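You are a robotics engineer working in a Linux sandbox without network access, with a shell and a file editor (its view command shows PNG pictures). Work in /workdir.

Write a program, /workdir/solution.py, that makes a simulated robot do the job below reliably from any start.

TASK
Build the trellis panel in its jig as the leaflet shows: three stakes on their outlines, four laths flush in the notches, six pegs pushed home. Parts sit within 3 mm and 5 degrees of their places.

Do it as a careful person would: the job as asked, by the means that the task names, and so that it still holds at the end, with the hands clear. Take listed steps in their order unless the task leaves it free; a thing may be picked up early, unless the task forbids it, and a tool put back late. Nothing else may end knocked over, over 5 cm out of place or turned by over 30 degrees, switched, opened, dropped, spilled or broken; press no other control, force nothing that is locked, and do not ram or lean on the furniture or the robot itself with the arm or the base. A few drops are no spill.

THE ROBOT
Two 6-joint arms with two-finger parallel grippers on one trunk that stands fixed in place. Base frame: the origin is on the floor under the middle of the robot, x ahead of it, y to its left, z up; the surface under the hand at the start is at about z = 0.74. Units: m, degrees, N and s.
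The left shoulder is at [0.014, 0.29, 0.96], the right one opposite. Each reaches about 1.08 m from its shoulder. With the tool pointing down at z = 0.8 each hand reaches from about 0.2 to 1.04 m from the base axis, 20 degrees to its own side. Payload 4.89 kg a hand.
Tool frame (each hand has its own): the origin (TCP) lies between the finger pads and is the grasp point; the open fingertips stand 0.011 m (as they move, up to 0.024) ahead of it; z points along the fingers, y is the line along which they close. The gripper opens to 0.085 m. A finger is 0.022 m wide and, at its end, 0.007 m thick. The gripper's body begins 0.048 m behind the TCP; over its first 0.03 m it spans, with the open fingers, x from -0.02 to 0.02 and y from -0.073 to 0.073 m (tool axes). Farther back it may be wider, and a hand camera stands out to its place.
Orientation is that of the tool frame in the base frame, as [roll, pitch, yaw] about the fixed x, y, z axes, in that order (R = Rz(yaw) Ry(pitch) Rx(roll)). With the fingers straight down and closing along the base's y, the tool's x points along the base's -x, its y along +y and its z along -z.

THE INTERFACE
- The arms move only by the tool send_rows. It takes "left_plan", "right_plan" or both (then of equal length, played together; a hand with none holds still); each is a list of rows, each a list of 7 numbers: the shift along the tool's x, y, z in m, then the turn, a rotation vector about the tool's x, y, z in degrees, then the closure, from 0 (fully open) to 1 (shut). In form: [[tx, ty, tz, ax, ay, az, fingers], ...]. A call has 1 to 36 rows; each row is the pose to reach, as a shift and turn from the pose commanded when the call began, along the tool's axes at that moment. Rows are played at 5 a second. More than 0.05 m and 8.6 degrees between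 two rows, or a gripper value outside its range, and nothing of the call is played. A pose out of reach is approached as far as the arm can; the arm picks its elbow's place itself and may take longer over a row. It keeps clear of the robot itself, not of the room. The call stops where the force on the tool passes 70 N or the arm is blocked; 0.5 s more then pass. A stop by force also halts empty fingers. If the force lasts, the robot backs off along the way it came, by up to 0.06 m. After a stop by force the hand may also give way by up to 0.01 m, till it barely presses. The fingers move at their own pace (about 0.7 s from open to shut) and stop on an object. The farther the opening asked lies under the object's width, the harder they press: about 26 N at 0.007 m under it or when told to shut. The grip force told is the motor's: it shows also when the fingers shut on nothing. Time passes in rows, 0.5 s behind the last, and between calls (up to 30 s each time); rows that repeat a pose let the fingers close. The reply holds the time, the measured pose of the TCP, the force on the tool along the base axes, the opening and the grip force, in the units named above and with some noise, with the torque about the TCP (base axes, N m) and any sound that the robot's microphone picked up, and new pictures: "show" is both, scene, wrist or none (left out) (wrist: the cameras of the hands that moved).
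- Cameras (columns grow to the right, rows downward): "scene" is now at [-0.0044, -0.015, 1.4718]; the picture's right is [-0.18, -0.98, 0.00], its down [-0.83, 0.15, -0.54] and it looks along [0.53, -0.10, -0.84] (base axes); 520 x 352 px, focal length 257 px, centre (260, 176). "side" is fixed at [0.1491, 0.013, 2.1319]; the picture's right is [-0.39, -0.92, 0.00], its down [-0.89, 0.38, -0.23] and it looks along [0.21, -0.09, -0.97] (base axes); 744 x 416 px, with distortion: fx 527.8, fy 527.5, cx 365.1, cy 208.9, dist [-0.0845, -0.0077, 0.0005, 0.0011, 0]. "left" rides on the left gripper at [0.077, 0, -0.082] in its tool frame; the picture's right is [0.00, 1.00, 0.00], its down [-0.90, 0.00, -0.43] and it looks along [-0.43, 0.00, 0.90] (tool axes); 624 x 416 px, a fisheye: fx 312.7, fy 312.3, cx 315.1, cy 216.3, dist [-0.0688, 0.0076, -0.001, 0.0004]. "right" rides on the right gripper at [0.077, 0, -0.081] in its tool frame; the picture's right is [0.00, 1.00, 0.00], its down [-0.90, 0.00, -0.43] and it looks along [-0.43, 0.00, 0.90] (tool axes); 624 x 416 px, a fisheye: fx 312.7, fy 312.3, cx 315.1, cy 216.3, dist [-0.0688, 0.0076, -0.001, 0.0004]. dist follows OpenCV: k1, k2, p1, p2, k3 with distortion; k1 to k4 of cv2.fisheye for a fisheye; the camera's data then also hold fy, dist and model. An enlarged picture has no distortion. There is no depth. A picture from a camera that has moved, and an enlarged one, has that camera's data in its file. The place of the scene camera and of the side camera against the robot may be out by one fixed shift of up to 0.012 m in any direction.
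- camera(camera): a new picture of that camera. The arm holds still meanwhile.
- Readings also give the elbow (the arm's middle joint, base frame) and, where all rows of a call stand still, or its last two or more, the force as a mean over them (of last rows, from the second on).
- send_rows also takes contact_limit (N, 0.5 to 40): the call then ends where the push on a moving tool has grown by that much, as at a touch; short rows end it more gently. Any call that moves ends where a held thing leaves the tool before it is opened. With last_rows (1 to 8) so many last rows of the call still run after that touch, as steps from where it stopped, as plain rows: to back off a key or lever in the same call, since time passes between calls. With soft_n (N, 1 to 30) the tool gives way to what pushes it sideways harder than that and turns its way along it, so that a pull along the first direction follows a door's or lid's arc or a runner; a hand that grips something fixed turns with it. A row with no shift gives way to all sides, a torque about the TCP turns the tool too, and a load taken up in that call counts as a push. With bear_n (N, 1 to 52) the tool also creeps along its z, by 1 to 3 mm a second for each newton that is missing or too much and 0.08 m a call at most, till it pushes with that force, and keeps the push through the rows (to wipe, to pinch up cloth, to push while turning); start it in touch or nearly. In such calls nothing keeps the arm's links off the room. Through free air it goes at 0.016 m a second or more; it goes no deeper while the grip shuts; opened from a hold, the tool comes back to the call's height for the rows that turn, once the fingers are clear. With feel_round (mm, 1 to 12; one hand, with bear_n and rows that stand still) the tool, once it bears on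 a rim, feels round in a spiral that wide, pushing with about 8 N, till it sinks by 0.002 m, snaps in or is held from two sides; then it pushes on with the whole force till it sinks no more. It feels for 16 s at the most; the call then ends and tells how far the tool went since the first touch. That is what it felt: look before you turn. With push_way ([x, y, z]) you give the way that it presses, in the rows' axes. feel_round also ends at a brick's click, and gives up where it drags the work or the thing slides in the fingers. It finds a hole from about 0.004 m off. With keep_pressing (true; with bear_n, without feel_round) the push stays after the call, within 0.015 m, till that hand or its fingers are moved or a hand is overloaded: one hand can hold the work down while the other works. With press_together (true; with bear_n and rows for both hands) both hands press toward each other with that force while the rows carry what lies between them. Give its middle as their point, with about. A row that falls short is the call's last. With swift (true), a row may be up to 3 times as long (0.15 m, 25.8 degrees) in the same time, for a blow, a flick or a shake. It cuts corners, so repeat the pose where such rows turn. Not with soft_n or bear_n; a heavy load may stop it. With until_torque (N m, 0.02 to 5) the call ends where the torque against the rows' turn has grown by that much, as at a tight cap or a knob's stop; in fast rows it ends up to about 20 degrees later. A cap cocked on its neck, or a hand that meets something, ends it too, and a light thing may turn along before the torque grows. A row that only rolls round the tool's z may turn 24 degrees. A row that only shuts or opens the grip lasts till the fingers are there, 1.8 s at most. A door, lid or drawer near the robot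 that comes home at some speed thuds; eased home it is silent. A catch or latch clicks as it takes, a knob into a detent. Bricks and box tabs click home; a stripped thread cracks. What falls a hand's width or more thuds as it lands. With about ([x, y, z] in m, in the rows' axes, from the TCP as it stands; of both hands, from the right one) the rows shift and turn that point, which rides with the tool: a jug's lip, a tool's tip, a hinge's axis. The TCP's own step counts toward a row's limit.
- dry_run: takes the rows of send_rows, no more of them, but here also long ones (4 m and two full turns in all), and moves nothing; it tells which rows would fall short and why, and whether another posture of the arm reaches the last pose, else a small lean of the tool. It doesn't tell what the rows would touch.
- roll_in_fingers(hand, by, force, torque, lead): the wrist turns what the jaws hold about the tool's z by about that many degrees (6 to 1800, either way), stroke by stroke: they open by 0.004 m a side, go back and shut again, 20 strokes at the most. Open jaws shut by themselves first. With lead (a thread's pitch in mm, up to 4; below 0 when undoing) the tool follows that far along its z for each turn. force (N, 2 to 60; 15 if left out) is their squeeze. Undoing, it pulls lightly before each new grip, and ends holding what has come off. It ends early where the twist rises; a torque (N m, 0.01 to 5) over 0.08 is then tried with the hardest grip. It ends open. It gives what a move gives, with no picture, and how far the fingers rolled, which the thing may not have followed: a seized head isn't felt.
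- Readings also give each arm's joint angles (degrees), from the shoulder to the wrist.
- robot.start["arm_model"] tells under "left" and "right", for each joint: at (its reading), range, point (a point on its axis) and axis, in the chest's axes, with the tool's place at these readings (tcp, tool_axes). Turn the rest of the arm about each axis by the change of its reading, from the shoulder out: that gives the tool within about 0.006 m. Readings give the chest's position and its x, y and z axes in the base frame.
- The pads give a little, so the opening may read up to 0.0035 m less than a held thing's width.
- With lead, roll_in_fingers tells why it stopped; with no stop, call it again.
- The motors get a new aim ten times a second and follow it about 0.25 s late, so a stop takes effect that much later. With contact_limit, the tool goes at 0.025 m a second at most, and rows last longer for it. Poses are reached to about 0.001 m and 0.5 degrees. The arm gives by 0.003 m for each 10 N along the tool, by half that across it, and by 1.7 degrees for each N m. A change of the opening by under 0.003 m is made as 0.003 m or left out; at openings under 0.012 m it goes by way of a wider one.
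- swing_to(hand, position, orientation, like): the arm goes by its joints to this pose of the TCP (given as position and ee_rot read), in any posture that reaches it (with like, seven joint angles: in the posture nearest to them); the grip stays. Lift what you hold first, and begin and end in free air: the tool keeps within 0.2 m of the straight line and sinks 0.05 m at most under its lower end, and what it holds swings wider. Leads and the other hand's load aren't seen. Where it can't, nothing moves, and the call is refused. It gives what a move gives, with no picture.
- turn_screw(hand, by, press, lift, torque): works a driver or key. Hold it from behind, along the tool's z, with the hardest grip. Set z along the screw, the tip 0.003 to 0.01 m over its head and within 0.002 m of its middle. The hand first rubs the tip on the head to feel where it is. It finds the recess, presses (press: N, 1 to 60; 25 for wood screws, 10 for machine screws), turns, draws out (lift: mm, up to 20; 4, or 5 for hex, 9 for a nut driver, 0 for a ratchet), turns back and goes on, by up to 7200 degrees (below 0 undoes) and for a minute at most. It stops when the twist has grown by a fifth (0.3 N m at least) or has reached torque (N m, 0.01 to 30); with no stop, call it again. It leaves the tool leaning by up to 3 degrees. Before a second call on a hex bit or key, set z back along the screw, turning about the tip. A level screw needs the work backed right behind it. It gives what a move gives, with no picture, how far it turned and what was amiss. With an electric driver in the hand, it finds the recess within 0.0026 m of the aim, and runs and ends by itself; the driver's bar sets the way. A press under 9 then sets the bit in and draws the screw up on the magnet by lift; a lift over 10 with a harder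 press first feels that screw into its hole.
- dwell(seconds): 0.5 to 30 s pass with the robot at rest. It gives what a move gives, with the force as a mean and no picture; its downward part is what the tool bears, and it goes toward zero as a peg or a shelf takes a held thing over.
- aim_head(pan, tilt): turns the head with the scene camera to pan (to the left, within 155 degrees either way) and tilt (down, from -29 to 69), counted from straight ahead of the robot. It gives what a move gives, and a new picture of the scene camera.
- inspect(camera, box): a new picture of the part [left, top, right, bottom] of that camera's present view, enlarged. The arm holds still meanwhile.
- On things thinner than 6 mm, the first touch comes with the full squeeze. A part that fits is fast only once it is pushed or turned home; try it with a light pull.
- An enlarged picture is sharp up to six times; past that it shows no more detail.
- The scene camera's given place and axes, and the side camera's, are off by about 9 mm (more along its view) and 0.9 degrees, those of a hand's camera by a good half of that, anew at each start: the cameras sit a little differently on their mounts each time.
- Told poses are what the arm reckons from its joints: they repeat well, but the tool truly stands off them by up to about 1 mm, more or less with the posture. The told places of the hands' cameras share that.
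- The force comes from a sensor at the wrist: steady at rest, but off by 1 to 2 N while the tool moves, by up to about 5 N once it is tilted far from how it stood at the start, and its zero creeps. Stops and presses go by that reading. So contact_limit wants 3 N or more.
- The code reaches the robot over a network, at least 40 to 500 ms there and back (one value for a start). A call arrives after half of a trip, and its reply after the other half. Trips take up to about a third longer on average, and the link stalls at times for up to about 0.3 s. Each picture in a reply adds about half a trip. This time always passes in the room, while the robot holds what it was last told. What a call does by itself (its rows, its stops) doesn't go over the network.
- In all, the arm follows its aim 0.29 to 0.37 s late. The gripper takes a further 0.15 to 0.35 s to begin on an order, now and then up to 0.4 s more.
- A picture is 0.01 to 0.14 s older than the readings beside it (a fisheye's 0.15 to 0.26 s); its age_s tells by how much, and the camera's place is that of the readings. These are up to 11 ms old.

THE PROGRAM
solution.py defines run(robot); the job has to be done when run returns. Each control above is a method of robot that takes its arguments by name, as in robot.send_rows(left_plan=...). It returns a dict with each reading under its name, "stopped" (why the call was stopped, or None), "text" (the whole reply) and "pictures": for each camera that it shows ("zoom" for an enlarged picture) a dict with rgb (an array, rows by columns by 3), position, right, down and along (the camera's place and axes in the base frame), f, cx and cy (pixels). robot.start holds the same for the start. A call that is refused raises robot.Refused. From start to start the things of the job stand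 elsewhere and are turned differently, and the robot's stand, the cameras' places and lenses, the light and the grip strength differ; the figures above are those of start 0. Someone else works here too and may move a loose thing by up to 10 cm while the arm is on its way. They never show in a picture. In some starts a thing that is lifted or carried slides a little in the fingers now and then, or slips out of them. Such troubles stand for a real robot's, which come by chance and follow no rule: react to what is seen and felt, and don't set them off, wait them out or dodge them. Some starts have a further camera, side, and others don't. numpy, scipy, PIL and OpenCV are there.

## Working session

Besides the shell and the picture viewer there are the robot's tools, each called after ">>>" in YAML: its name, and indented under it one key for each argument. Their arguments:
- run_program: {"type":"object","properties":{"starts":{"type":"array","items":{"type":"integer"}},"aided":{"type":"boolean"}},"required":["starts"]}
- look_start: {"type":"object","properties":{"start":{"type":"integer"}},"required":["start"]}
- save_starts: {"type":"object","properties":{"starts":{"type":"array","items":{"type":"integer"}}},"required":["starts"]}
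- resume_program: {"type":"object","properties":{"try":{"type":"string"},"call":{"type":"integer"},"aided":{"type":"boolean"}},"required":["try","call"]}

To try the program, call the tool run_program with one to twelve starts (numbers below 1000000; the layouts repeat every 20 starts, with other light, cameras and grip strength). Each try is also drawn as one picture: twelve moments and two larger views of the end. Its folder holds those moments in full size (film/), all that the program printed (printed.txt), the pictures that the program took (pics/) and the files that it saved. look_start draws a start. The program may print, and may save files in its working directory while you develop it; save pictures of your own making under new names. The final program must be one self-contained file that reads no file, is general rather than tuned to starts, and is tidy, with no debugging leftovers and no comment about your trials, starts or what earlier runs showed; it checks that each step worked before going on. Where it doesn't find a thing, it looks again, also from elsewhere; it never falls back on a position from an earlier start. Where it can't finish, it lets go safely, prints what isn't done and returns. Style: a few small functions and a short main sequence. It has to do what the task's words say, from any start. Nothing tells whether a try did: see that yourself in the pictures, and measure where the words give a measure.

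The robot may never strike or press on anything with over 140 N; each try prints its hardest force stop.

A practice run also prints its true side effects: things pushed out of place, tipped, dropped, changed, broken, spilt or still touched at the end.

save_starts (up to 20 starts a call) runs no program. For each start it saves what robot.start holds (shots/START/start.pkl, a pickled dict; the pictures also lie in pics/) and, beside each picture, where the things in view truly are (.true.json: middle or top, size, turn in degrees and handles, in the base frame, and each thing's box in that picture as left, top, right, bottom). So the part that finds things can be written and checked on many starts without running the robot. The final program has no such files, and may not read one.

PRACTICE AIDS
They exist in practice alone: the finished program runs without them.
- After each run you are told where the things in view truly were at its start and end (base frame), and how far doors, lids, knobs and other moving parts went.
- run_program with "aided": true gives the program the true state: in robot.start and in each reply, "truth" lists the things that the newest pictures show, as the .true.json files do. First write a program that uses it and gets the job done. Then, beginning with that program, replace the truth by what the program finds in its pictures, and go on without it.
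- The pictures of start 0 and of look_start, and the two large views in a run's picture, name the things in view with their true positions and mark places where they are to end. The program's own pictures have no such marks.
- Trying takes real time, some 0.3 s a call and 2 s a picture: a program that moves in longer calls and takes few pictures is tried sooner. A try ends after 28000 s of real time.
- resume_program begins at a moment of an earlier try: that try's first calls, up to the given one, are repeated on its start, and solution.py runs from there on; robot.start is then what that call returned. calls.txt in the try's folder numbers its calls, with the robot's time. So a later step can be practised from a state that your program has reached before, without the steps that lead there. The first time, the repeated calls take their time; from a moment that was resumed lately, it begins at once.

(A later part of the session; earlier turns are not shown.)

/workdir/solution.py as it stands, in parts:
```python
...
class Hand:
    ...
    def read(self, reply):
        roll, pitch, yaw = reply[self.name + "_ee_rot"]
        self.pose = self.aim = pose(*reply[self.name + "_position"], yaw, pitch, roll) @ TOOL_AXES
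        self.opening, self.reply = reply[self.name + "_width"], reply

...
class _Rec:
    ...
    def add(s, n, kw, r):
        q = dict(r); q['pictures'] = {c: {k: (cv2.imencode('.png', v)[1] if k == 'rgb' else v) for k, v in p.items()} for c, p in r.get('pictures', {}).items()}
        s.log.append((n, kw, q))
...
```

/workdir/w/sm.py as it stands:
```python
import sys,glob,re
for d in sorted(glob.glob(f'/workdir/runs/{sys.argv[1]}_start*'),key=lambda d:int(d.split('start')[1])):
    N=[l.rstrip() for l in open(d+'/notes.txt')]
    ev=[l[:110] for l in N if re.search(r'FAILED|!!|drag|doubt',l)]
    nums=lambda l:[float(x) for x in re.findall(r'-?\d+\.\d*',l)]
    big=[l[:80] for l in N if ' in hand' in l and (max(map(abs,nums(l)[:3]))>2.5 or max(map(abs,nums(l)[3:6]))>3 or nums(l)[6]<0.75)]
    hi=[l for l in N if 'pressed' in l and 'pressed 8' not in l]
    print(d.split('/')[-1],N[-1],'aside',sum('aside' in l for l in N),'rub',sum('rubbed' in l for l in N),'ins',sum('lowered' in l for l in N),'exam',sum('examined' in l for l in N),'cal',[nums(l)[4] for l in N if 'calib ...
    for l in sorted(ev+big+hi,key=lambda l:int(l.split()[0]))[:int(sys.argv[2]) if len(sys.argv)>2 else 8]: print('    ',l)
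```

>>> run_program:
  starts: [140,141,142,143,144,145,146,147,148,149,150,151]

```text
start 140: the program ran to its end; ended at 1302 s after 663 calls; force stops 0; side effects: none; picture: runs/044_start140/film.png
truly, at the start (base frame, m): notched stake middle [0.318, -0.297, 0.748], turned -93.0 degrees; notched stake middle [0.377, -0.178, 0.748], turned -88.0 degrees; notched stake middle [0.42, -0.13, 0.748], turned -90.0 degrees; drilled lath middle [0.656, 0.068, 0.748], turned 115.0 degrees; long lath middle [0.409, 0.095, 0.748], turned 0.0 degrees; long lath middle [0.62, 0.218, 0.748], turned -163.0 degrees; drilled lath middle [0.396, 0.178, 0.748], turned -30.0 degrees; wooden peg middle [0.538, -0.52, 0.754], turned 171.0 degrees; wooden peg middle [0.626, -0.476, 0.754], turned 158.0 degrees; wooden peg middle [0.612, -0.385, 0.754], turned 80.0 degrees; wooden peg middle [0.371, -0.442, 0.754], turned 69.0 degrees; wooden peg middle [0.399, -0.391, 0.754], turned 31.0 degrees; wooden peg middle [0.532, -0.37, 0.754], turned -31.0 degrees; peg holder middle [0.515, -0.44, 0.751], turned -90.0 degrees; wooden mallet middle [0.88, -0.55, 0.77], turned -78.0 degrees; leaflet middle [0.858, -0.119, 0.873], turned -88.0 degrees
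truly, at the end (base frame, m): notched stake middle [0.488, -0.141, 0.76], turned -90.0 degrees; notched stake middle [0.548, -0.14, 0.76], turned -90.0 degrees; notched stake middle [0.608, -0.14, 0.76], turned -90.0 degrees; drilled lath middle [0.547, -0.29, 0.76], turned -180.0 degrees; long lath middle [0.548, -0.215, 0.76], turned 0.0 degrees; long lath middle [0.548, -0.14, 0.76], turned -180.0 degrees; drilled lath middle [0.548, -0.066, 0.76], turned 0.0 degrees; wooden peg middle [0.548, -0.065, 0.767], turned -144.0 degrees; wooden peg middle [0.487, -0.29, 0.767], turned -133.0 degrees; wooden peg middle [0.607, -0.29, 0.767], turned 77.0 degrees; wooden peg middle [0.608, -0.065, 0.767], turned 70.0 degrees; wooden peg middle [0.547, -0.29, 0.767], turned 28.0 degrees; wooden peg middle [0.488, -0.066, 0.767], turned -106.0 degrees; grooved post middle [0.432, 0.735, 0.811], turned 90.0 degrees; grooved post middle [0.358, 0.735, 0.811], turned 0.0 degrees; short side board middle [0.565, 0.696, 0.77], turned 0.0 degrees
The panel is built.

start 141: the program ran to its end; ended at 1588 s after 706 calls; force stops 0; side effects: none; picture: runs/044_start141/film.png
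truly, at the start (base frame, m): notched stake middle [0.476, -0.023, 0.748], turned -90.0 degrees; notched stake middle [0.519, 0.055, 0.748], turned -91.0 degrees; notched stake middle [0.57, -0.002, 0.748], turned -89.0 degrees; drilled lath middle [0.646, 0.262, 0.748], turned 0.0 degrees; long lath middle [0.663, 0.208, 0.748], turned -1.0 degrees; long lath middle [0.632, 0.322, 0.748], turned 5.0 degrees; drilled lath middle [0.638, 0.445, 0.748], turned -83.0 degrees; wooden peg middle [0.524, -0.345, 0.754], turned 81.0 degrees; wooden peg middle [0.454, -0.258, 0.754], turned 140.0 degrees; wooden peg middle [0.517, -0.196, 0.754], turned 116.0 degrees; wooden peg middle [0.571, -0.28, 0.754], turned 89.0 degrees; wooden peg middle [0.804, -0.126, 0.754], turned 89.0 degrees; wooden peg middle [0.874, -0.259, 0.754], turned 88.0 degrees; peg holder middle [0.665, -0.34, 0.751], turned -90.0 degrees; leaflet middle [0.998, 0.006, 0.873], turned -97.0 degrees
truly, at the end (base frame, m): notched stake middle [0.638, -0.04, 0.76], turned -90.0 degrees; notched stake middle [0.698, -0.04, 0.76], turned -90.0 degrees; notched stake middle [0.758, -0.04, 0.76], turned -90.0 degrees; drilled lath middle [0.697, -0.19, 0.76], turned 0.0 degrees; long lath middle [0.698, -0.115, 0.76], turned 180.0 degrees; long lath middle [0.698, -0.04, 0.76], turned 0.0 degrees; drilled lath middle [0.697, 0.035, 0.76], turned 0.0 degrees; wooden peg middle [0.757, 0.035, 0.767], turned 77.0 degrees; wooden peg middle [0.637, 0.035, 0.767], turned 129.0 degrees; wooden peg middle [0.697, -0.19, 0.767], turned 115.0 degrees; wooden peg middle [0.637, -0.19, 0.767], turned 85.0 degrees; wooden peg middle [0.757, -0.19, 0.767], turned 83.0 degrees; wooden peg middle [0.697, 0.035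, 0.767], turned 57.0 degrees; grooved post middle [0.508, 0.835, 0.811], turned 0.0 degrees; grooved post middle [0.582, 0.835, 0.811], turned 90.0 degrees; post holder middle [0.545, 0.875, 0.754], turned -90.0 degrees
The panel is built.

start 142: the program ran to its end; ended at 1413 s after 677 calls; force stops 0; side effects: none; picture: runs/044_start142/film.png
truly, at the start (base frame, m): notched stake middle [0.373, 0.036, 0.748], turned 92.0 degrees; notched stake middle [0.426, 0.038, 0.748], turned -87.0 degrees; notched stake middle [0.47, 0.02, 0.748], turned -90.0 degrees; drilled lath middle [0.433, 0.358, 0.748], turned -172.0 degrees; long lath middle [0.522, 0.272, 0.748], turned -2.0 degrees; long lath middle [0.647, 0.427, 0.748], turned 176.0 degrees; drilled lath middle [0.662, 0.359, 0.748], turned 169.0 degrees; wooden peg middle [0.374, -0.31, 0.754], turned -132.0 degrees; wooden peg middle [0.449, -0.275, 0.754], turned -129.0 degrees; wooden peg middle [0.46, -0.391, 0.754], turned 82.0 degrees; wooden peg middle [0.466, -0.204, 0.754], turned 138.0 degrees; wooden peg middle [0.67, -0.268, 0.754], turned -91.0 degrees; wooden peg middle [0.418, -0.184, 0.754], turned 109.0 degrees; peg holder middle [0.565, -0.29, 0.751], turned -90.0 degrees; leaflet middle [0.841, 0.059, 0.873], turned -94.0 degrees; masking tape middle [0.92, 0.46, 0.752], turned -90.0 degrees
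truly, at the end (base frame, m): notched stake middle [0.538, 0.009, 0.76], turned -90.0 degrees; notched stake middle [0.598, 0.01, 0.76], turned -90.0 degrees; notched stake middle [0.658, 0.01, 0.76], turned -90.0 degrees; drilled lath middle [0.598, 0.085, 0.76], turned -180.0 degrees; long lath middle [0.598, -0.065, 0.76], turned 0.0 degrees; long lath middle [0.598, 0.01, 0.76], turned -180.0 degrees; drilled lath middle [0.599, -0.14, 0.76], turned -180.0 degrees; wooden peg middle [0.598, 0.085, 0.767], turned -131.0 degrees; wooden peg middle [0.657, 0.085, 0.767], turned -136.0 degrees; wooden peg middle [0.537, 0.085, 0.767], turned 79.0 degrees; wooden peg middle [0.659, -0.14, 0.767], turned 138.0 degrees; wooden peg middle [0.538, -0.141, 0.767], turned -105.0 degrees; wooden peg middle [0.598, -0.14, 0.767], turned 106.0 degrees; grooved post middle [0.408, 0.885, 0.811], turned 0.0 degrees; grooved post middle [0.482, 0.885, 0.811], turned 90.0 degrees; short side board middle [0.615, 0.846, 0.77], turned 0.0 degrees
The panel is built.

start 143: the program ran to its end; ended at 1737 s after 783 calls; force stops 0; side effects: none; picture: runs/044_start143/film.png
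truly, at the start (base frame, m): notched stake middle [0.428, 0.096, 0.748], turned -89.0 degrees; notched stake middle [0.467, 0.12, 0.748], turned -90.0 degrees; notched stake middle [0.517, 0.078, 0.748], turned -89.0 degrees; drilled lath middle [0.618, 0.361, 0.748], turned 10.0 degrees; long lath middle [0.61, 0.3, 0.748], turned 178.0 degrees; long lath middle [0.697, 0.428, 0.748], turned 7.0 degrees; drilled lath middle [0.527, 0.535, 0.748], turned -22.0 degrees; wooden peg middle [0.526, -0.33, 0.754], turned 1.0 degrees; wooden peg middle [0.744, -0.006, 0.754], turned 119.0 degrees; wooden peg middle [0.804, -0.18, 0.754], turned -104.0 degrees; wooden peg middle [0.73, -0.175, 0.754], turned 72.0 degrees; wooden peg middle [0.744, -0.327, 0.754], turned -100.0 degrees; wooden peg middle [0.81, -0.132, 0.754], turned -95.0 degrees; peg holder middle [0.615, -0.24, 0.751], turned -90.0 degrees
truly, at the end (base frame, m): notched stake middle [0.588, 0.06, 0.76], turned -90.0 degrees; notched stake middle [0.648, 0.059, 0.76], turned -90.0 degrees; notched stake middle [0.708, 0.06, 0.76], turned -90.0 degrees; drilled lath middle [0.647, -0.091, 0.76], turned 0.0 degrees; long lath middle [0.648, -0.016, 0.76], turned 180.0 degrees; long lath middle [0.648, 0.06, 0.76], turned 0.0 degrees; drilled lath middle [0.648, 0.135, 0.76], turned 0.0 degrees; wooden peg middle [0.588, 0.135, 0.767], turned 64.0 degrees; wooden peg middle [0.707, -0.091, 0.767], turned 29.0 degrees; wooden peg middle [0.709, 0.134, 0.767], turned -105.0 degrees; wooden peg middle [0.647, -0.091, 0.767], turned 74.0 degrees; wooden peg middle [0.648, 0.135, 0.767], turned -102.0 degrees; wooden peg middle [0.587, -0.091, 0.767], turned -96.0 degrees; grooved post middle [0.458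, 0.935, 0.811], turned 0.0 degrees; grooved post middle [0.532, 0.935, 0.811], turned 90.0 degrees
drilled lath: stopped in row 2 (left hand): the held thing left the tool
The panel is built.

start 144: the program ran to its end; ended at 1358 s after 680 calls; force stops 0; side effects: none; picture: runs/044_start144/film.png
truly, at the start (base frame, m): notched stake middle [0.482, -0.111, 0.748], turned -90.0 degrees; notched stake middle [0.52, -0.09, 0.748], turned -90.0 degrees; notched stake middle [0.569, -0.134, 0.748], turned -86.0 degrees; drilled lath middle [0.668, 0.161, 0.748], turned -169.0 degrees; long lath middle [0.513, 0.247, 0.748], turned -74.0 degrees; long lath middle [0.751, 0.271, 0.748], turned -8.0 degrees; drilled lath middle [0.695, 0.393, 0.748], turned 166.0 degrees; wooden peg middle [0.457, -0.376, 0.754], turned -165.0 degrees; wooden peg middle [0.491, -0.377, 0.754], turned -134.0 degrees; wooden peg middle [0.772, -0.454, 0.754], turned -115.0 degrees; wooden peg middle [0.638, -0.507, 0.754], turned 138.0 degrees; wooden peg middle [0.533, -0.353, 0.754], turned 16.0 degrees; wooden peg middle [0.603, -0.482, 0.754], turned -75.0 degrees; peg holder middle [0.665, -0.39, 0.751], turned -90.0 degrees
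truly, at the end (base frame, m): notched stake middle [0.698, -0.09, 0.76], turned -90.0 degrees; notched stake middle [0.638, -0.09, 0.76], turned -90.0 degrees; notched stake middle [0.758, -0.09, 0.76], turned -90.0 degrees; drilled lath middle [0.698, -0.24, 0.76], turned 0.0 degrees; long lath middle [0.698, -0.09, 0.76], turned 0.0 degrees; long lath middle [0.698, -0.165, 0.76], turned 0.0 degrees; drilled lath middle [0.697, -0.015, 0.76], turned -180.0 degrees; wooden peg middle [0.637, -0.015, 0.767], turned -166.0 degrees; wooden peg middle [0.698, -0.24, 0.767], turned -86.0 degrees; wooden peg middle [0.638, -0.24, 0.767], turned -88.0 degrees; wooden peg middle [0.697, -0.015, 0.767], turned 137.0 degrees; wooden peg middle [0.758, -0.24, 0.767], turned 17.0 degrees; wooden peg middle [0.757, -0.015, 0.767], turned -74.0 degrees; grooved post middle [0.508, 0.785, 0.811], turned 0.0 degrees; grooved post middle [0.582, 0.785, 0.811], turned 90.0 degrees; post holder middle [0.545, 0.825, 0.754], turned -90.0 degrees
The panel is built.

start 145: the program ran to its end; ended at 1510 s after 729 calls; force stops 0; side effects: none; picture: runs/044_start145/film.png
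truly, at the start (base frame, m): notched stake middle [0.464, -0.14, 0.748], turned -95.0 degrees; notched stake middle [0.549, -0.187, 0.748], turned -88.0 degrees; notched stake middle [0.599, -0.134, 0.748], turned -90.0 degrees; drilled lath middle [0.653, 0.152, 0.748], turned 3.0 degrees; long lath middle [0.583, 0.079, 0.748], turned 3.0 degrees; long lath middle [0.789, 0.221, 0.748], turned 6.0 degrees; drilled lath middle [0.545, 0.283, 0.748], turned 41.0 degrees; wooden peg middle [0.636, -0.354, 0.754], turned -164.0 degrees; wooden peg middle [0.782, -0.504, 0.754], turned 102.0 degrees; wooden peg middle [0.761, -0.351, 0.754], turned 49.0 degrees; wooden peg middle [0.832, -0.132, 0.754], turned 43.0 degrees; wooden peg middle [0.522, -0.433, 0.754], turned 11.0 degrees; wooden peg middle [0.621, -0.562, 0.754], turned 148.0 degrees; peg holder middle [0.665, -0.44, 0.751], turned -90.0 degrees
truly, at the end (base frame, m): notched stake middle [0.698, -0.14, 0.76], turned -90.0 degrees; notched stake middle [0.758, -0.14, 0.76], turned -90.0 degrees; notched stake middle [0.638, -0.14, 0.76], turned -90.0 degrees; drilled lath middle [0.698, -0.29, 0.76], turned 0.0 degrees; long lath middle [0.698, -0.215, 0.76], turned 0.0 degrees; long lath middle [0.698, -0.141, 0.76], turned 0.0 degrees; drilled lath middle [0.698, -0.065, 0.76], turned 0.0 degrees; wooden peg middle [0.697, -0.29, 0.767], turned 122.0 degrees; wooden peg middle [0.757, -0.066, 0.767], turned 105.0 degrees; wooden peg middle [0.697, -0.065, 0.767], turned 133.0 degrees; wooden peg middle [0.757, -0.29, 0.767], turned 45.0 degrees; wooden peg middle [0.637, -0.29, 0.767], turned 12.0 degrees; wooden peg middle [0.637, -0.065, 0.767], turned 148.0 degrees; grooved post middle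 [0.508, 0.735, 0.811], turned 0.0 degrees; grooved post middle [0.582, 0.735, 0.811], turned 90.0 degrees; post holder middle [0.545, 0.775, 0.754], turned -90.0 degrees
drilled lath: the left hand doesn't hold the drilled lath
The panel is built.

start 146: the program ran to its end; ended at 1616 s after 775 calls; force stops 0; side effects: none; picture: runs/044_start146/film.png
truly, at the start (base frame, m): notched stake middle [0.433, 0.076, 0.748], turned 91.0 degrees; notched stake middle [0.505, -0.107, 0.748], turned -86.0 degrees; notched stake middle [0.57, -0.03, 0.748], turned -90.0 degrees; drilled lath middle [0.656, 0.287, 0.748], turned 6.0 degrees; long lath middle [0.66, 0.209, 0.748], turned 10.0 degrees; long lath middle [0.754, 0.411, 0.748], turned -12.0 degrees; drilled lath middle [0.521, 0.3, 0.748], turned 89.0 degrees; wooden peg middle [0.544, -0.364, 0.754], turned 97.0 degrees; wooden peg middle [0.712, -0.291, 0.761], turned -160.0 degrees; wooden peg middle [0.832, -0.387, 0.754], turned -108.0 degrees; wooden peg middle [0.791, -0.294, 0.754], turned -130.0 degrees; wooden peg middle [0.855, -0.302, 0.754], turned -65.0 degrees; wooden peg middle [0.605, -0.159, 0.754], turned -58.0 degrees; peg holder middle [0.665, -0.34, 0.751], turned -90.0 degrees
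truly, at the end (base frame, m): notched stake middle [0.638, -0.04, 0.76], turned -90.0 degrees; notched stake middle [0.698, -0.04, 0.76], turned -90.0 degrees; notched stake middle [0.758, -0.04, 0.76], turned -90.0 degrees; drilled lath middle [0.699, -0.19, 0.76], turned 0.0 degrees; long lath middle [0.698, -0.115, 0.76], turned 0.0 degrees; long lath middle [0.698, -0.04, 0.76], turned 0.0 degrees; drilled lath middle [0.699, 0.035, 0.76], turned 0.0 degrees; wooden peg middle [0.758, 0.035, 0.767], turned 100.0 degrees; wooden peg middle [0.639, 0.035, 0.767], turned 109.0 degrees; wooden peg middle [0.699, 0.035, 0.767], turned -150.0 degrees; wooden peg middle [0.698, -0.19, 0.767], turned -130.0 degrees; wooden peg middle [0.639, -0.19, 0.767], turned -66.0 degrees; wooden peg middle [0.758, -0.19, 0.767], turned -84.0 degrees; grooved post middle [0.508, 0.835, 0.811], turned 0.0 degrees; grooved post middle [0.582, 0.835, 0.811], turned 90.0 degrees; post holder middle [0.545, 0.875, 0.754], turned -90.0 degrees
The panel is built.

start 147: the program ran to its end; ended at 1580 s after 742 calls; force stops 0; side effects: none; picture: runs/044_start147/film.png
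truly, at the start (base frame, m): notched stake middle [0.421, -0.132, 0.748], turned -93.0 degrees; notched stake middle [0.49, -0.058, 0.748], turned -90.0 degrees; notched stake middle [0.773, -0.338, 0.748], turned 89.0 degrees; drilled lath middle [0.637, 0.428, 0.748], turned -46.0 degrees; long lath middle [0.645, 0.164, 0.748], turned 5.0 degrees; long lath middle [0.628, 0.276, 0.748], turned -13.0 degrees; drilled lath middle [0.605, 0.21, 0.748], turned 180.0 degrees; wooden peg middle [0.451, -0.498, 0.754], turned -158.0 degrees; wooden peg middle [0.556, -0.046, 0.754], turned 136.0 degrees; wooden peg middle [0.557, -0.156, 0.754], turned 15.0 degrees; wooden peg middle [0.504, -0.374, 0.754], turned 121.0 degrees; wooden peg middle [0.501, -0.307, 0.754], turned -90.0 degrees; wooden peg middle [0.46, -0.372, 0.754], turned -92.0 degrees; peg holder middle [0.615, -0.39, 0.751], turned -90.0 degrees; leaflet middle [0.916, -0.075, 0.873], turned -86.0 degrees; masking tape middle [0.97, 0.36, 0.752], turned -90.0 degrees
truly, at the end (base frame, m): notched stake middle [0.588, -0.09, 0.76], turned -90.0 degrees; notched stake middle [0.708, -0.091, 0.76], turned -90.0 degrees; notched stake middle [0.648, -0.09, 0.76], turned -90.0 degrees; drilled lath middle [0.648, -0.015, 0.76], turned 0.0 degrees; long lath middle [0.648, -0.165, 0.76], turned 0.0 degrees; long lath middle [0.648, -0.09, 0.76], turned 0.0 degrees; drilled lath middle [0.648, -0.24, 0.76], turned 180.0 degrees; wooden peg middle [0.588, -0.015, 0.767], turned -162.0 degrees; wooden peg middle [0.647, -0.24, 0.767], turned -165.0 degrees; wooden peg middle [0.708, -0.241, 0.767], turned 22.0 degrees; wooden peg middle [0.708, -0.015, 0.767], turned 121.0 degrees; wooden peg middle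 [0.588, -0.24, 0.767], turned -90.0 degrees; wooden peg middle [0.648, -0.016, 0.767], turned -94.0 degrees; grooved post middle [0.458, 0.785, 0.811], turned 0.0 degrees; grooved post middle [0.532, 0.785, 0.811], turned 90.0 degrees; post holder middle [0.495, 0.825, 0.754], turned -90.0 degrees
The panel is built.

start 148: the program ran to its end; ended at 1607 s after 728 calls; force stops 0; side effects: none; picture: runs/044_start148/film.png
truly, at the start (base frame, m): notched stake middle [0.411, -0.036, 0.748], turned -89.0 degrees; notched stake middle [0.463, -0.003, 0.748], turned -90.0 degrees; notched stake middle [0.509, -0.076, 0.748], turned -92.0 degrees; drilled lath middle [0.609, 0.443, 0.748], turned 175.0 degrees; long lath middle [0.607, 0.194, 0.748], turned -1.0 degrees; long lath middle [0.492, 0.274, 0.748], turned -8.0 degrees; drilled lath middle [0.758, 0.345, 0.748], turned -141.0 degrees; wooden peg middle [0.674, -0.444, 0.754], turned -157.0 degrees; wooden peg middle [0.455, -0.278, 0.754], turned 12.0 degrees; wooden peg middle [0.749, -0.237, 0.754], turned 35.0 degrees; wooden peg middle [0.556, -0.195, 0.754], turned -154.0 degrees; wooden peg middle [0.82, -0.255, 0.754], turned -115.0 degrees; wooden peg middle [0.723, -0.293, 0.754], turned -115.0 degrees; peg holder middle [0.615, -0.34, 0.751], turned -90.0 degrees; leaflet middle [0.911, 0.018, 0.873], turned -98.0 degrees; masking tape middle [0.97, 0.41, 0.752], turned -90.0 degrees
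truly, at the end (base frame, m): notched stake middle [0.588, -0.04, 0.76], turned -90.0 degrees; notched stake middle [0.648, -0.04, 0.76], turned -90.0 degrees; notched stake middle [0.708, -0.04, 0.76], turned -90.0 degrees; drilled lath middle [0.647, 0.035, 0.76], turned 180.0 degrees; long lath middle [0.648, -0.116, 0.76], turned 0.0 degrees; long lath middle [0.648, -0.04, 0.76], turned 0.0 degrees; drilled lath middle [0.647, -0.19, 0.76], turned 180.0 degrees; wooden peg middle [0.587, 0.034, 0.767], turned -179.0 degrees; wooden peg middle [0.647, 0.035, 0.767], turned 13.0 degrees; wooden peg middle [0.647, -0.191, 0.767], turned 17.0 degrees; wooden peg middle [0.707, -0.19, 0.767], turned -158.0 degrees; wooden peg middle [0.707, 0.035, 0.767], turned -143.0 degrees; wooden peg middle [0.587, -0.19, 0.767], turned -112.0 degrees; grooved post middle [0.532, 0.835, 0.811], turned 90.0 degrees; post holder middle [0.495, 0.875, 0.754], turned -90.0 degrees; short side board middle [0.665, 0.796, 0.77], turned 0.0 degrees
peg: stopped in row 2 (right hand): the held thing left the tool
The panel is built.

start 149: the program ran to its end; ended at 2126 s after 918 calls; force stops 0; side effects: none; picture: runs/044_start149/film.png
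truly, at the start (base frame, m): notched stake middle [0.357, 0.014, 0.748], turned -93.0 degrees; notched stake middle [0.409, -0.059, 0.748], turned -88.0 degrees; notched stake middle [0.463, -0.03, 0.748], turned -94.0 degrees; drilled lath middle [0.587, 0.414, 0.748], turned -13.0 degrees; long lath middle [0.603, 0.197, 0.748], turned 18.0 degrees; long lath middle [0.57, 0.268, 0.748], turned 0.0 degrees; drilled lath middle [0.593, 0.354, 0.748], turned -2.0 degrees; wooden peg middle [0.707, -0.416, 0.754], turned -87.0 degrees; wooden peg middle [0.693, -0.248, 0.754], turned -177.0 degrees; wooden peg middle [0.351, -0.238, 0.754], turned 19.0 degrees; wooden peg middle [0.755, -0.474, 0.754], turned 54.0 degrees; wooden peg middle [0.805, -0.329, 0.754], turned -44.0 degrees; wooden peg middle [0.416, -0.385, 0.754], turned -42.0 degrees; peg holder middle [0.565, -0.39, 0.751], turned -90.0 degrees; leaflet middle [0.878, -0.065, 0.873], turned -87.0 degrees; masking tape middle [0.92, 0.36, 0.752], turned -90.0 degrees
truly, at the end (base frame, m): notched stake middle [0.598, -0.09, 0.76], turned -90.0 degrees; notched stake middle [0.538, -0.09, 0.76], turned -90.0 degrees; notched stake middle [0.658, -0.09, 0.76], turned -90.0 degrees; drilled lath middle [0.597, -0.015, 0.76], turned 0.0 degrees; long lath middle [0.598, -0.165, 0.76], turned 0.0 degrees; long lath middle [0.598, -0.09, 0.76], turned 0.0 degrees; drilled lath middle [0.598, -0.24, 0.76], turned 0.0 degrees; wooden peg middle [0.658, -0.24, 0.767], turned -89.0 degrees; wooden peg middle [0.538, -0.015, 0.767], turned 122.0 degrees; wooden peg middle [0.597, -0.015, 0.767], turned 20.0 degrees; wooden peg middle [0.538, -0.241, 0.767], turned 0.0 degrees; wooden peg middle [0.658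, -0.015, 0.767], turned -60.0 degrees; wooden peg middle [0.598, -0.24, 0.767], turned -44.0 degrees; grooved post middle [0.408, 0.785, 0.811], turned 0.0 degrees; grooved post middle [0.482, 0.785, 0.811], turned 90.0 degrees; short side board middle [0.615, 0.746, 0.77], turned 0.0 degrees
long lath: stopped in row 3 (left hand): the held thing left the tool
long lath: stopped in row 11 (right hand): the held thing left the tool
The panel is built.

start 150: the program ran to its end; ended at 1355 s after 668 calls; force stops 0; side effects: none; picture: runs/044_start150/film.png
truly, at the start (base frame, m): notched stake middle [0.433, 0.052, 0.748], turned 90.0 degrees; notched stake middle [0.473, 0.039, 0.748], turned -90.0 degrees; notched stake middle [0.522, -0.017, 0.748], turned -93.0 degrees; drilled lath middle [0.571, 0.307, 0.748], turned 9.0 degrees; long lath middle [0.654, 0.205, 0.748], turned -5.0 degrees; long lath middle [0.531, 0.437, 0.748], turned 2.0 degrees; drilled lath middle [0.598, 0.373, 0.748], turned -10.0 degrees; wooden peg middle [0.732, -0.292, 0.754], turned -176.0 degrees; wooden peg middle [0.47, -0.317, 0.754], turned -39.0 degrees; wooden peg middle [0.418, -0.378, 0.754], turned 89.0 degrees; wooden peg middle [0.401, -0.198, 0.754], turned -137.0 degrees; wooden peg middle [0.486, -0.355, 0.754], turned -43.0 degrees; wooden peg middle [0.591, -0.443, 0.754], turned 119.0 degrees; peg holder middle [0.615, -0.34, 0.751], turned -90.0 degrees
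truly, at the end (base frame, m): notched stake middle [0.588, -0.04, 0.76], turned -90.0 degrees; notched stake middle [0.648, -0.04, 0.76], turned -90.0 degrees; notched stake middle [0.708, -0.04, 0.76], turned -90.0 degrees; drilled lath middle [0.647, -0.19, 0.76], turned 0.0 degrees; long lath middle [0.648, -0.115, 0.76], turned 0.0 degrees; long lath middle [0.648, -0.04, 0.76], turned 0.0 degrees; drilled lath middle [0.647, 0.034, 0.76], turned 0.0 degrees; wooden peg middle [0.707, -0.19, 0.767], turned -177.0 degrees; wooden peg middle [0.647, -0.19, 0.767], turned -42.0 degrees; wooden peg middle [0.708, 0.034, 0.767], turned 90.0 degrees; wooden peg middle [0.587, 0.034, 0.767], turned -138.0 degrees; wooden peg middle [0.587, -0.19, 0.767], turned -45.0 degrees; wooden peg middle [0.647, 0.035, 0.767], turned 93.0 degrees; grooved post middle [0.532, 0.835, 0.811], turned 90.0 degrees; post holder middle [0.495, 0.875, 0.754], turned -90.0 degrees; short side board middle [0.665, 0.796, 0.77], turned 0.0 degrees
The panel is built.

start 151: the program ran to its end; ended at 1684 s after 753 calls; force stops 0; side effects: none; picture: runs/044_start151/film.png
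truly, at the start (base frame, m): notched stake middle [0.305, 0.002, 0.748], turned -93.0 degrees; notched stake middle [0.368, -0.005, 0.748], turned -86.0 degrees; notched stake middle [0.426, 0.026, 0.748], turned -91.0 degrees; drilled lath middle [0.479, 0.332, 0.748], turned 2.0 degrees; long lath middle [0.497, 0.267, 0.748], turned -4.0 degrees; long lath middle [0.509, 0.395, 0.748], turned -8.0 degrees; drilled lath middle [0.445, 0.489, 0.748], turned 171.0 degrees; wooden peg middle [0.514, -0.38, 0.754], turned 179.0 degrees; wooden peg middle [0.46, -0.228, 0.754], turned -85.0 degrees; wooden peg middle [0.527, -0.228, 0.747], turned -176.0 degrees; wooden peg middle [0.439, -0.378, 0.754], turned 95.0 degrees; wooden peg middle [0.687, -0.172, 0.754], turned 81.0 degrees; wooden peg middle [0.415, -0.277, 0.754], turned 168.0 degrees; peg holder middle [0.515, -0.29, 0.751], turned -90.0 degrees; leaflet middle [0.814, 0.096, 0.873], turned -103.0 degrees
truly, at the end (base frame, m): notched stake middle [0.488, 0.01, 0.76], turned -90.0 degrees; notched stake middle [0.548, 0.009, 0.76], turned -90.0 degrees; notched stake middle [0.608, 0.01, 0.76], turned -90.0 degrees; drilled lath middle [0.547, -0.141, 0.76], turned 0.0 degrees; long lath middle [0.547, -0.065, 0.76], turned 0.0 degrees; long lath middle [0.548, 0.009, 0.76], turned 0.0 degrees; drilled lath middle [0.548, 0.084, 0.76], turned -180.0 degrees; wooden peg middle [0.487, -0.14, 0.767], turned 177.0 degrees; wooden peg middle [0.548, 0.084, 0.767], turned -9.0 degrees; wooden peg middle [0.488, 0.085, 0.767], turned 60.0 degrees; wooden peg middle [0.608, 0.084, 0.767], turned 127.0 degrees; wooden peg middle [0.607, -0.141, 0.767], turned 67.0 degrees; wooden peg middle [0.547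, -0.14, 0.767], turned 167.0 degrees; grooved post middle [0.432, 0.885, 0.811], turned 90.0 degrees; grooved post middle [0.358, 0.885, 0.811], turned 0.0 degrees; short side board middle [0.565, 0.846, 0.77], turned 0.0 degrees
The panel is built.
```

```bash
cd /workdir && python w/sm.py 044 | cut -c1-220 | head -80; grep -h "in hand" runs/044_*/notes.txt | awk '{print $(NF-1)/$NF, $(NF-1), $NF, $(NF-2)}' | sort -n | head -12
```

```text
044_start140 663 end 1301.8 aside 0 rub 0 ins 13 exam 13 cal [0.754, 0.756]
     653 doubt peg
044_start141 706 end 1587.4 aside 1 rub 1 ins 13 exam 14 cal [0.762, 0.742]
044_start142 677 end 1412.7 aside 0 rub 1 ins 13 exam 14 cal [0.748, 0.754]
044_start143 783 end 1737.2 aside 1 rub 0 ins 13 exam 19 cal [0.74, 0.753]
     296 !!stop stopped in row 2 (left hand): the held thing left the tool; the commanded pose is now the measured 
     298 FAILED stopped in row 2 (left hand): the held thing left the tool
     749 doubt peg
     757 doubt peg
     765 doubt peg
     773 doubt peg
044_start144 680 end 1358.0 aside 0 rub 1 ins 13 exam 14 cal [0.748, 0.755]
     269 pressed 20 0.332 0.8
     673 doubt peg
044_start145 729 end 1510.0 aside 0 rub 1 ins 13 exam 17 cal [0.738, 0.765]
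     186 drag [-21.65 -12.5    0.  ] -0.0
     318 FAILED the left hand doesn't hold the drilled lath
044_start146 775 end 1616.2 aside 2 rub 1 ins 13 exam 24 cal [0.745, 0.762]
044_start147 742 end 1580.2 aside 2 rub 1 ins 13 exam 16 cal [0.741, 0.753]
     732 doubt peg
044_start148 728 end 1606.6 aside 1 rub 2 ins 13 exam 16 cal [0.771, 0.747]
     522 !!stop stopped in row 2 (right hand): the held thing left the tool; the commanded pose is now the measured
     524 FAILED stopped in row 2 (right hand): the held thing left the tool
044_start149 918 end 2125.6 aside 1 rub 0 ins 13 exam 26 cal [0.753, 0.741]
     69 drag [25.  0.  0.] -0.0
     417 !!stop stopped in row 3 (left hand): the held thing left the tool; the commanded pose is now the measured 
     419 FAILED stopped in row 3 (left hand): the held thing left the tool
     446 !!stop stopped in row 11 (right hand): the held thing left the tool; the commanded pose is now the measure
     448 FAILED stopped in row 11 (right hand): the held thing left the tool
044_start150 668 end 1354.8 aside 0 rub 2 ins 13 exam 14 cal [0.75, 0.753]
044_start151 753 end 1684.1 aside 1 rub 1 ins 13 exam 20 cal [0.76, 0.733]
     735 doubt peg
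     743 doubt peg
0.6 3 5 0.87
0.774194 24 31 0.824
0.8 4 5 0.889
0.884615 23 26 0.897
0.90625 29 32 0.9
0.914286 32 35 0.917
0.916667 11 12 0.991
0.916667 11 12 1.0
0.916667 11 12 1.0
0.935484 29 31 0.944
0.944444 17 18 0.992
0.96 24 25 0.938
```

View /workdir/runs/044_start149/film.png

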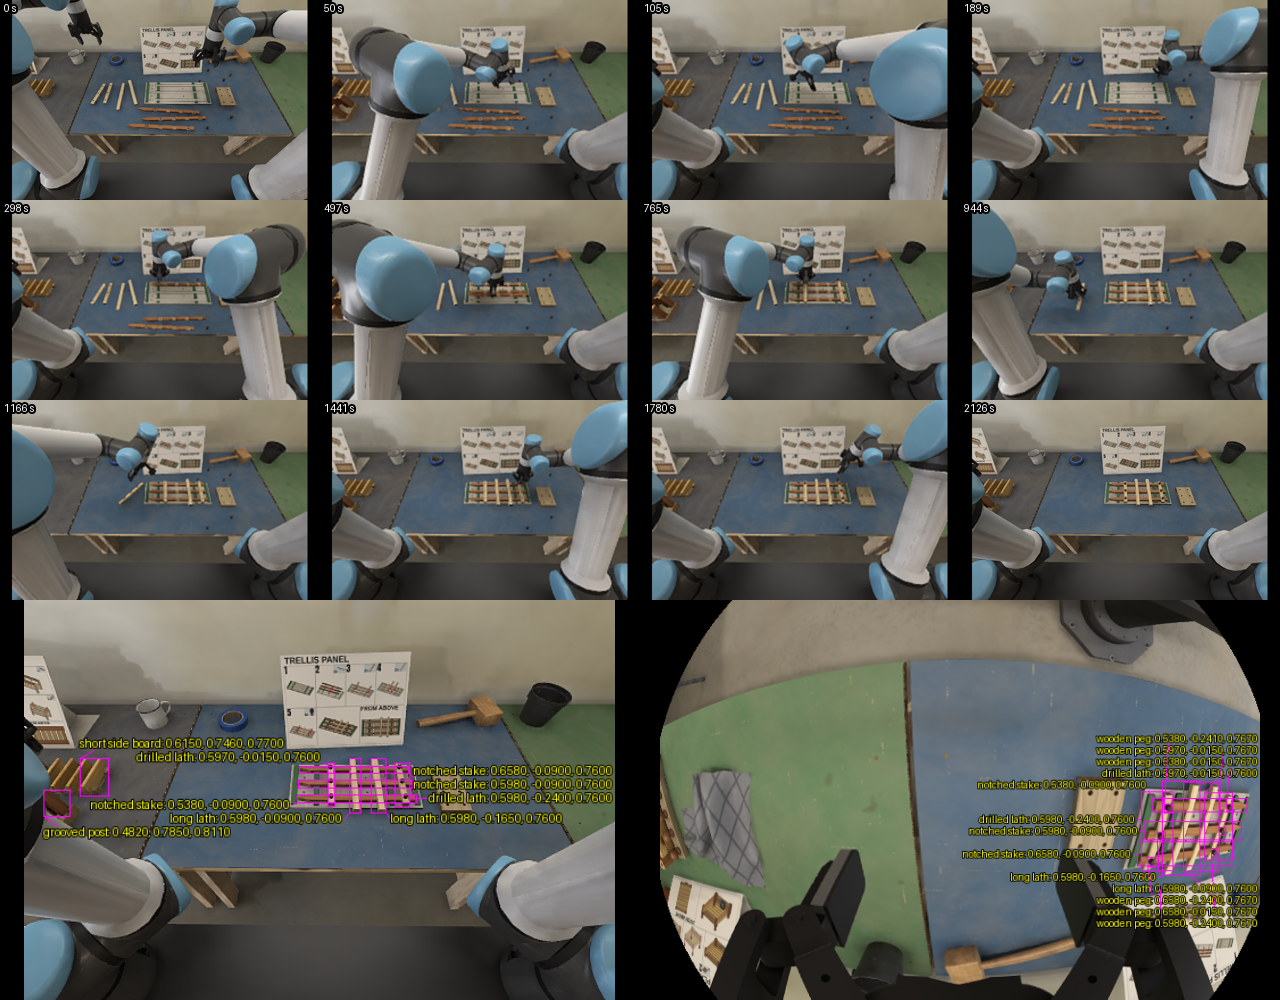

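```bash
cd /workdir && cp -r src src_v7 && grep -hv '^ *note(' src/[a-g]_*.py > solution.py && wc solution.py && python - <<'E'
import ast, re, builtins
s = open('solution.py').read()
t = ast.parse(s)
print('long lines', [i+1 for i,l in enumerate(s.split('\n')) if len(l)>120])
print('note/open/pickle/truth', re.findall(r'\bnote\b|\bopen\(|pickle|truth|imwrite|sleep', s))
loads = {n.id for n in ast.walk(t) if isinstance(n, ast.Name) and isinstance(n.ctx, ast.Load)} | {n.attr for n in ast.walk(t) if isinstance(n, ast.Attribute) and isinstance(n.ctx, ast.Load)}
defs = set()
for n in ast.walk(t):
    if isinstance(n,(ast.FunctionDef,ast.ClassDef)): defs.add(n.name)
    if isinstance(n,(ast.Import,ast.ImportFrom)): defs |= {(a.asname or a.name) for a in n.names}
    if isinstance(n, ast.Name) and isinstance(n.ctx, ast.Store): defs.add(n.id)
    if isinstance(n, ast.Attribute) and isinstance(n.ctx, ast.Store): defs.add(n.attr)
print('unused', sorted(defs-loads))
args = {a.arg for n in ast.walk(t) if isinstance(n, ast.arguments) for a in n.args+n.kwonlyargs+[x for x in (n.vararg,n.kwarg) if x]}
exc = {n.name for n in ast.walk(t) if isinstance(n, ast.ExceptHandler)}
print('undefined', sorted({n.id for n in ast.walk(t) if isinstance(n, ast.Name)}-defs-args-exc-set(dir(builtins))))
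for f in ast.walk(t):
    if isinstance(f, ast.FunctionDef):
        st={n.id for n in ast.walk(f) if isinstance(n, ast.Name) and isinstance(n.ctx, ast.Store)}
        ld={n.id for n in ast.walk(f) if isinstance(n, ast.Name) and isinstance(n.ctx, ast.Load)}
        if st-ld-{'_'}: print('unused local', f.name, st-ld-{'_'})
print('longest functions', sorted(((f.end_lineno-f.lineno+1,f.name) for f in ast.walk(t) if isinstance(f, ast.FunctionDef)), reverse=True)[:6])
E
grep -n '#' solution.py; python -c "import solution; print('imports ok')"; md5sum solution.py; cp solution.py final_candidate.py
```

```text
 1353  8018 64618 solution.py
long lines []
note/open/pickle/truth []
unused ['_', 'run']
undefined []
longest functions [(27, 'fit'), (26, 'travel'), (23, 'hand_over'), (23, 'calibrate'), (22, 'insert'), (22, 'finds')]
36:# ---------------------------------------------------------------- geometry
92:# ---------------------------------------------------------------- pictures
234:# ---------------------------------------------------------------- the jig
343:# ---------------------------------------------------------------- the parts
648:# ---------------------------------------------------------------- the arms
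767:# ---------------------------------------------------------------- the workplace
988:# ---------------------------------------------------------------- planning a move
1100:# ---------------------------------------------------------------- handling a part
1281:# ---------------------------------------------------------------- the job
imports ok
574eeaecc17cf21744f4d5063aac0da9  solution.py
```

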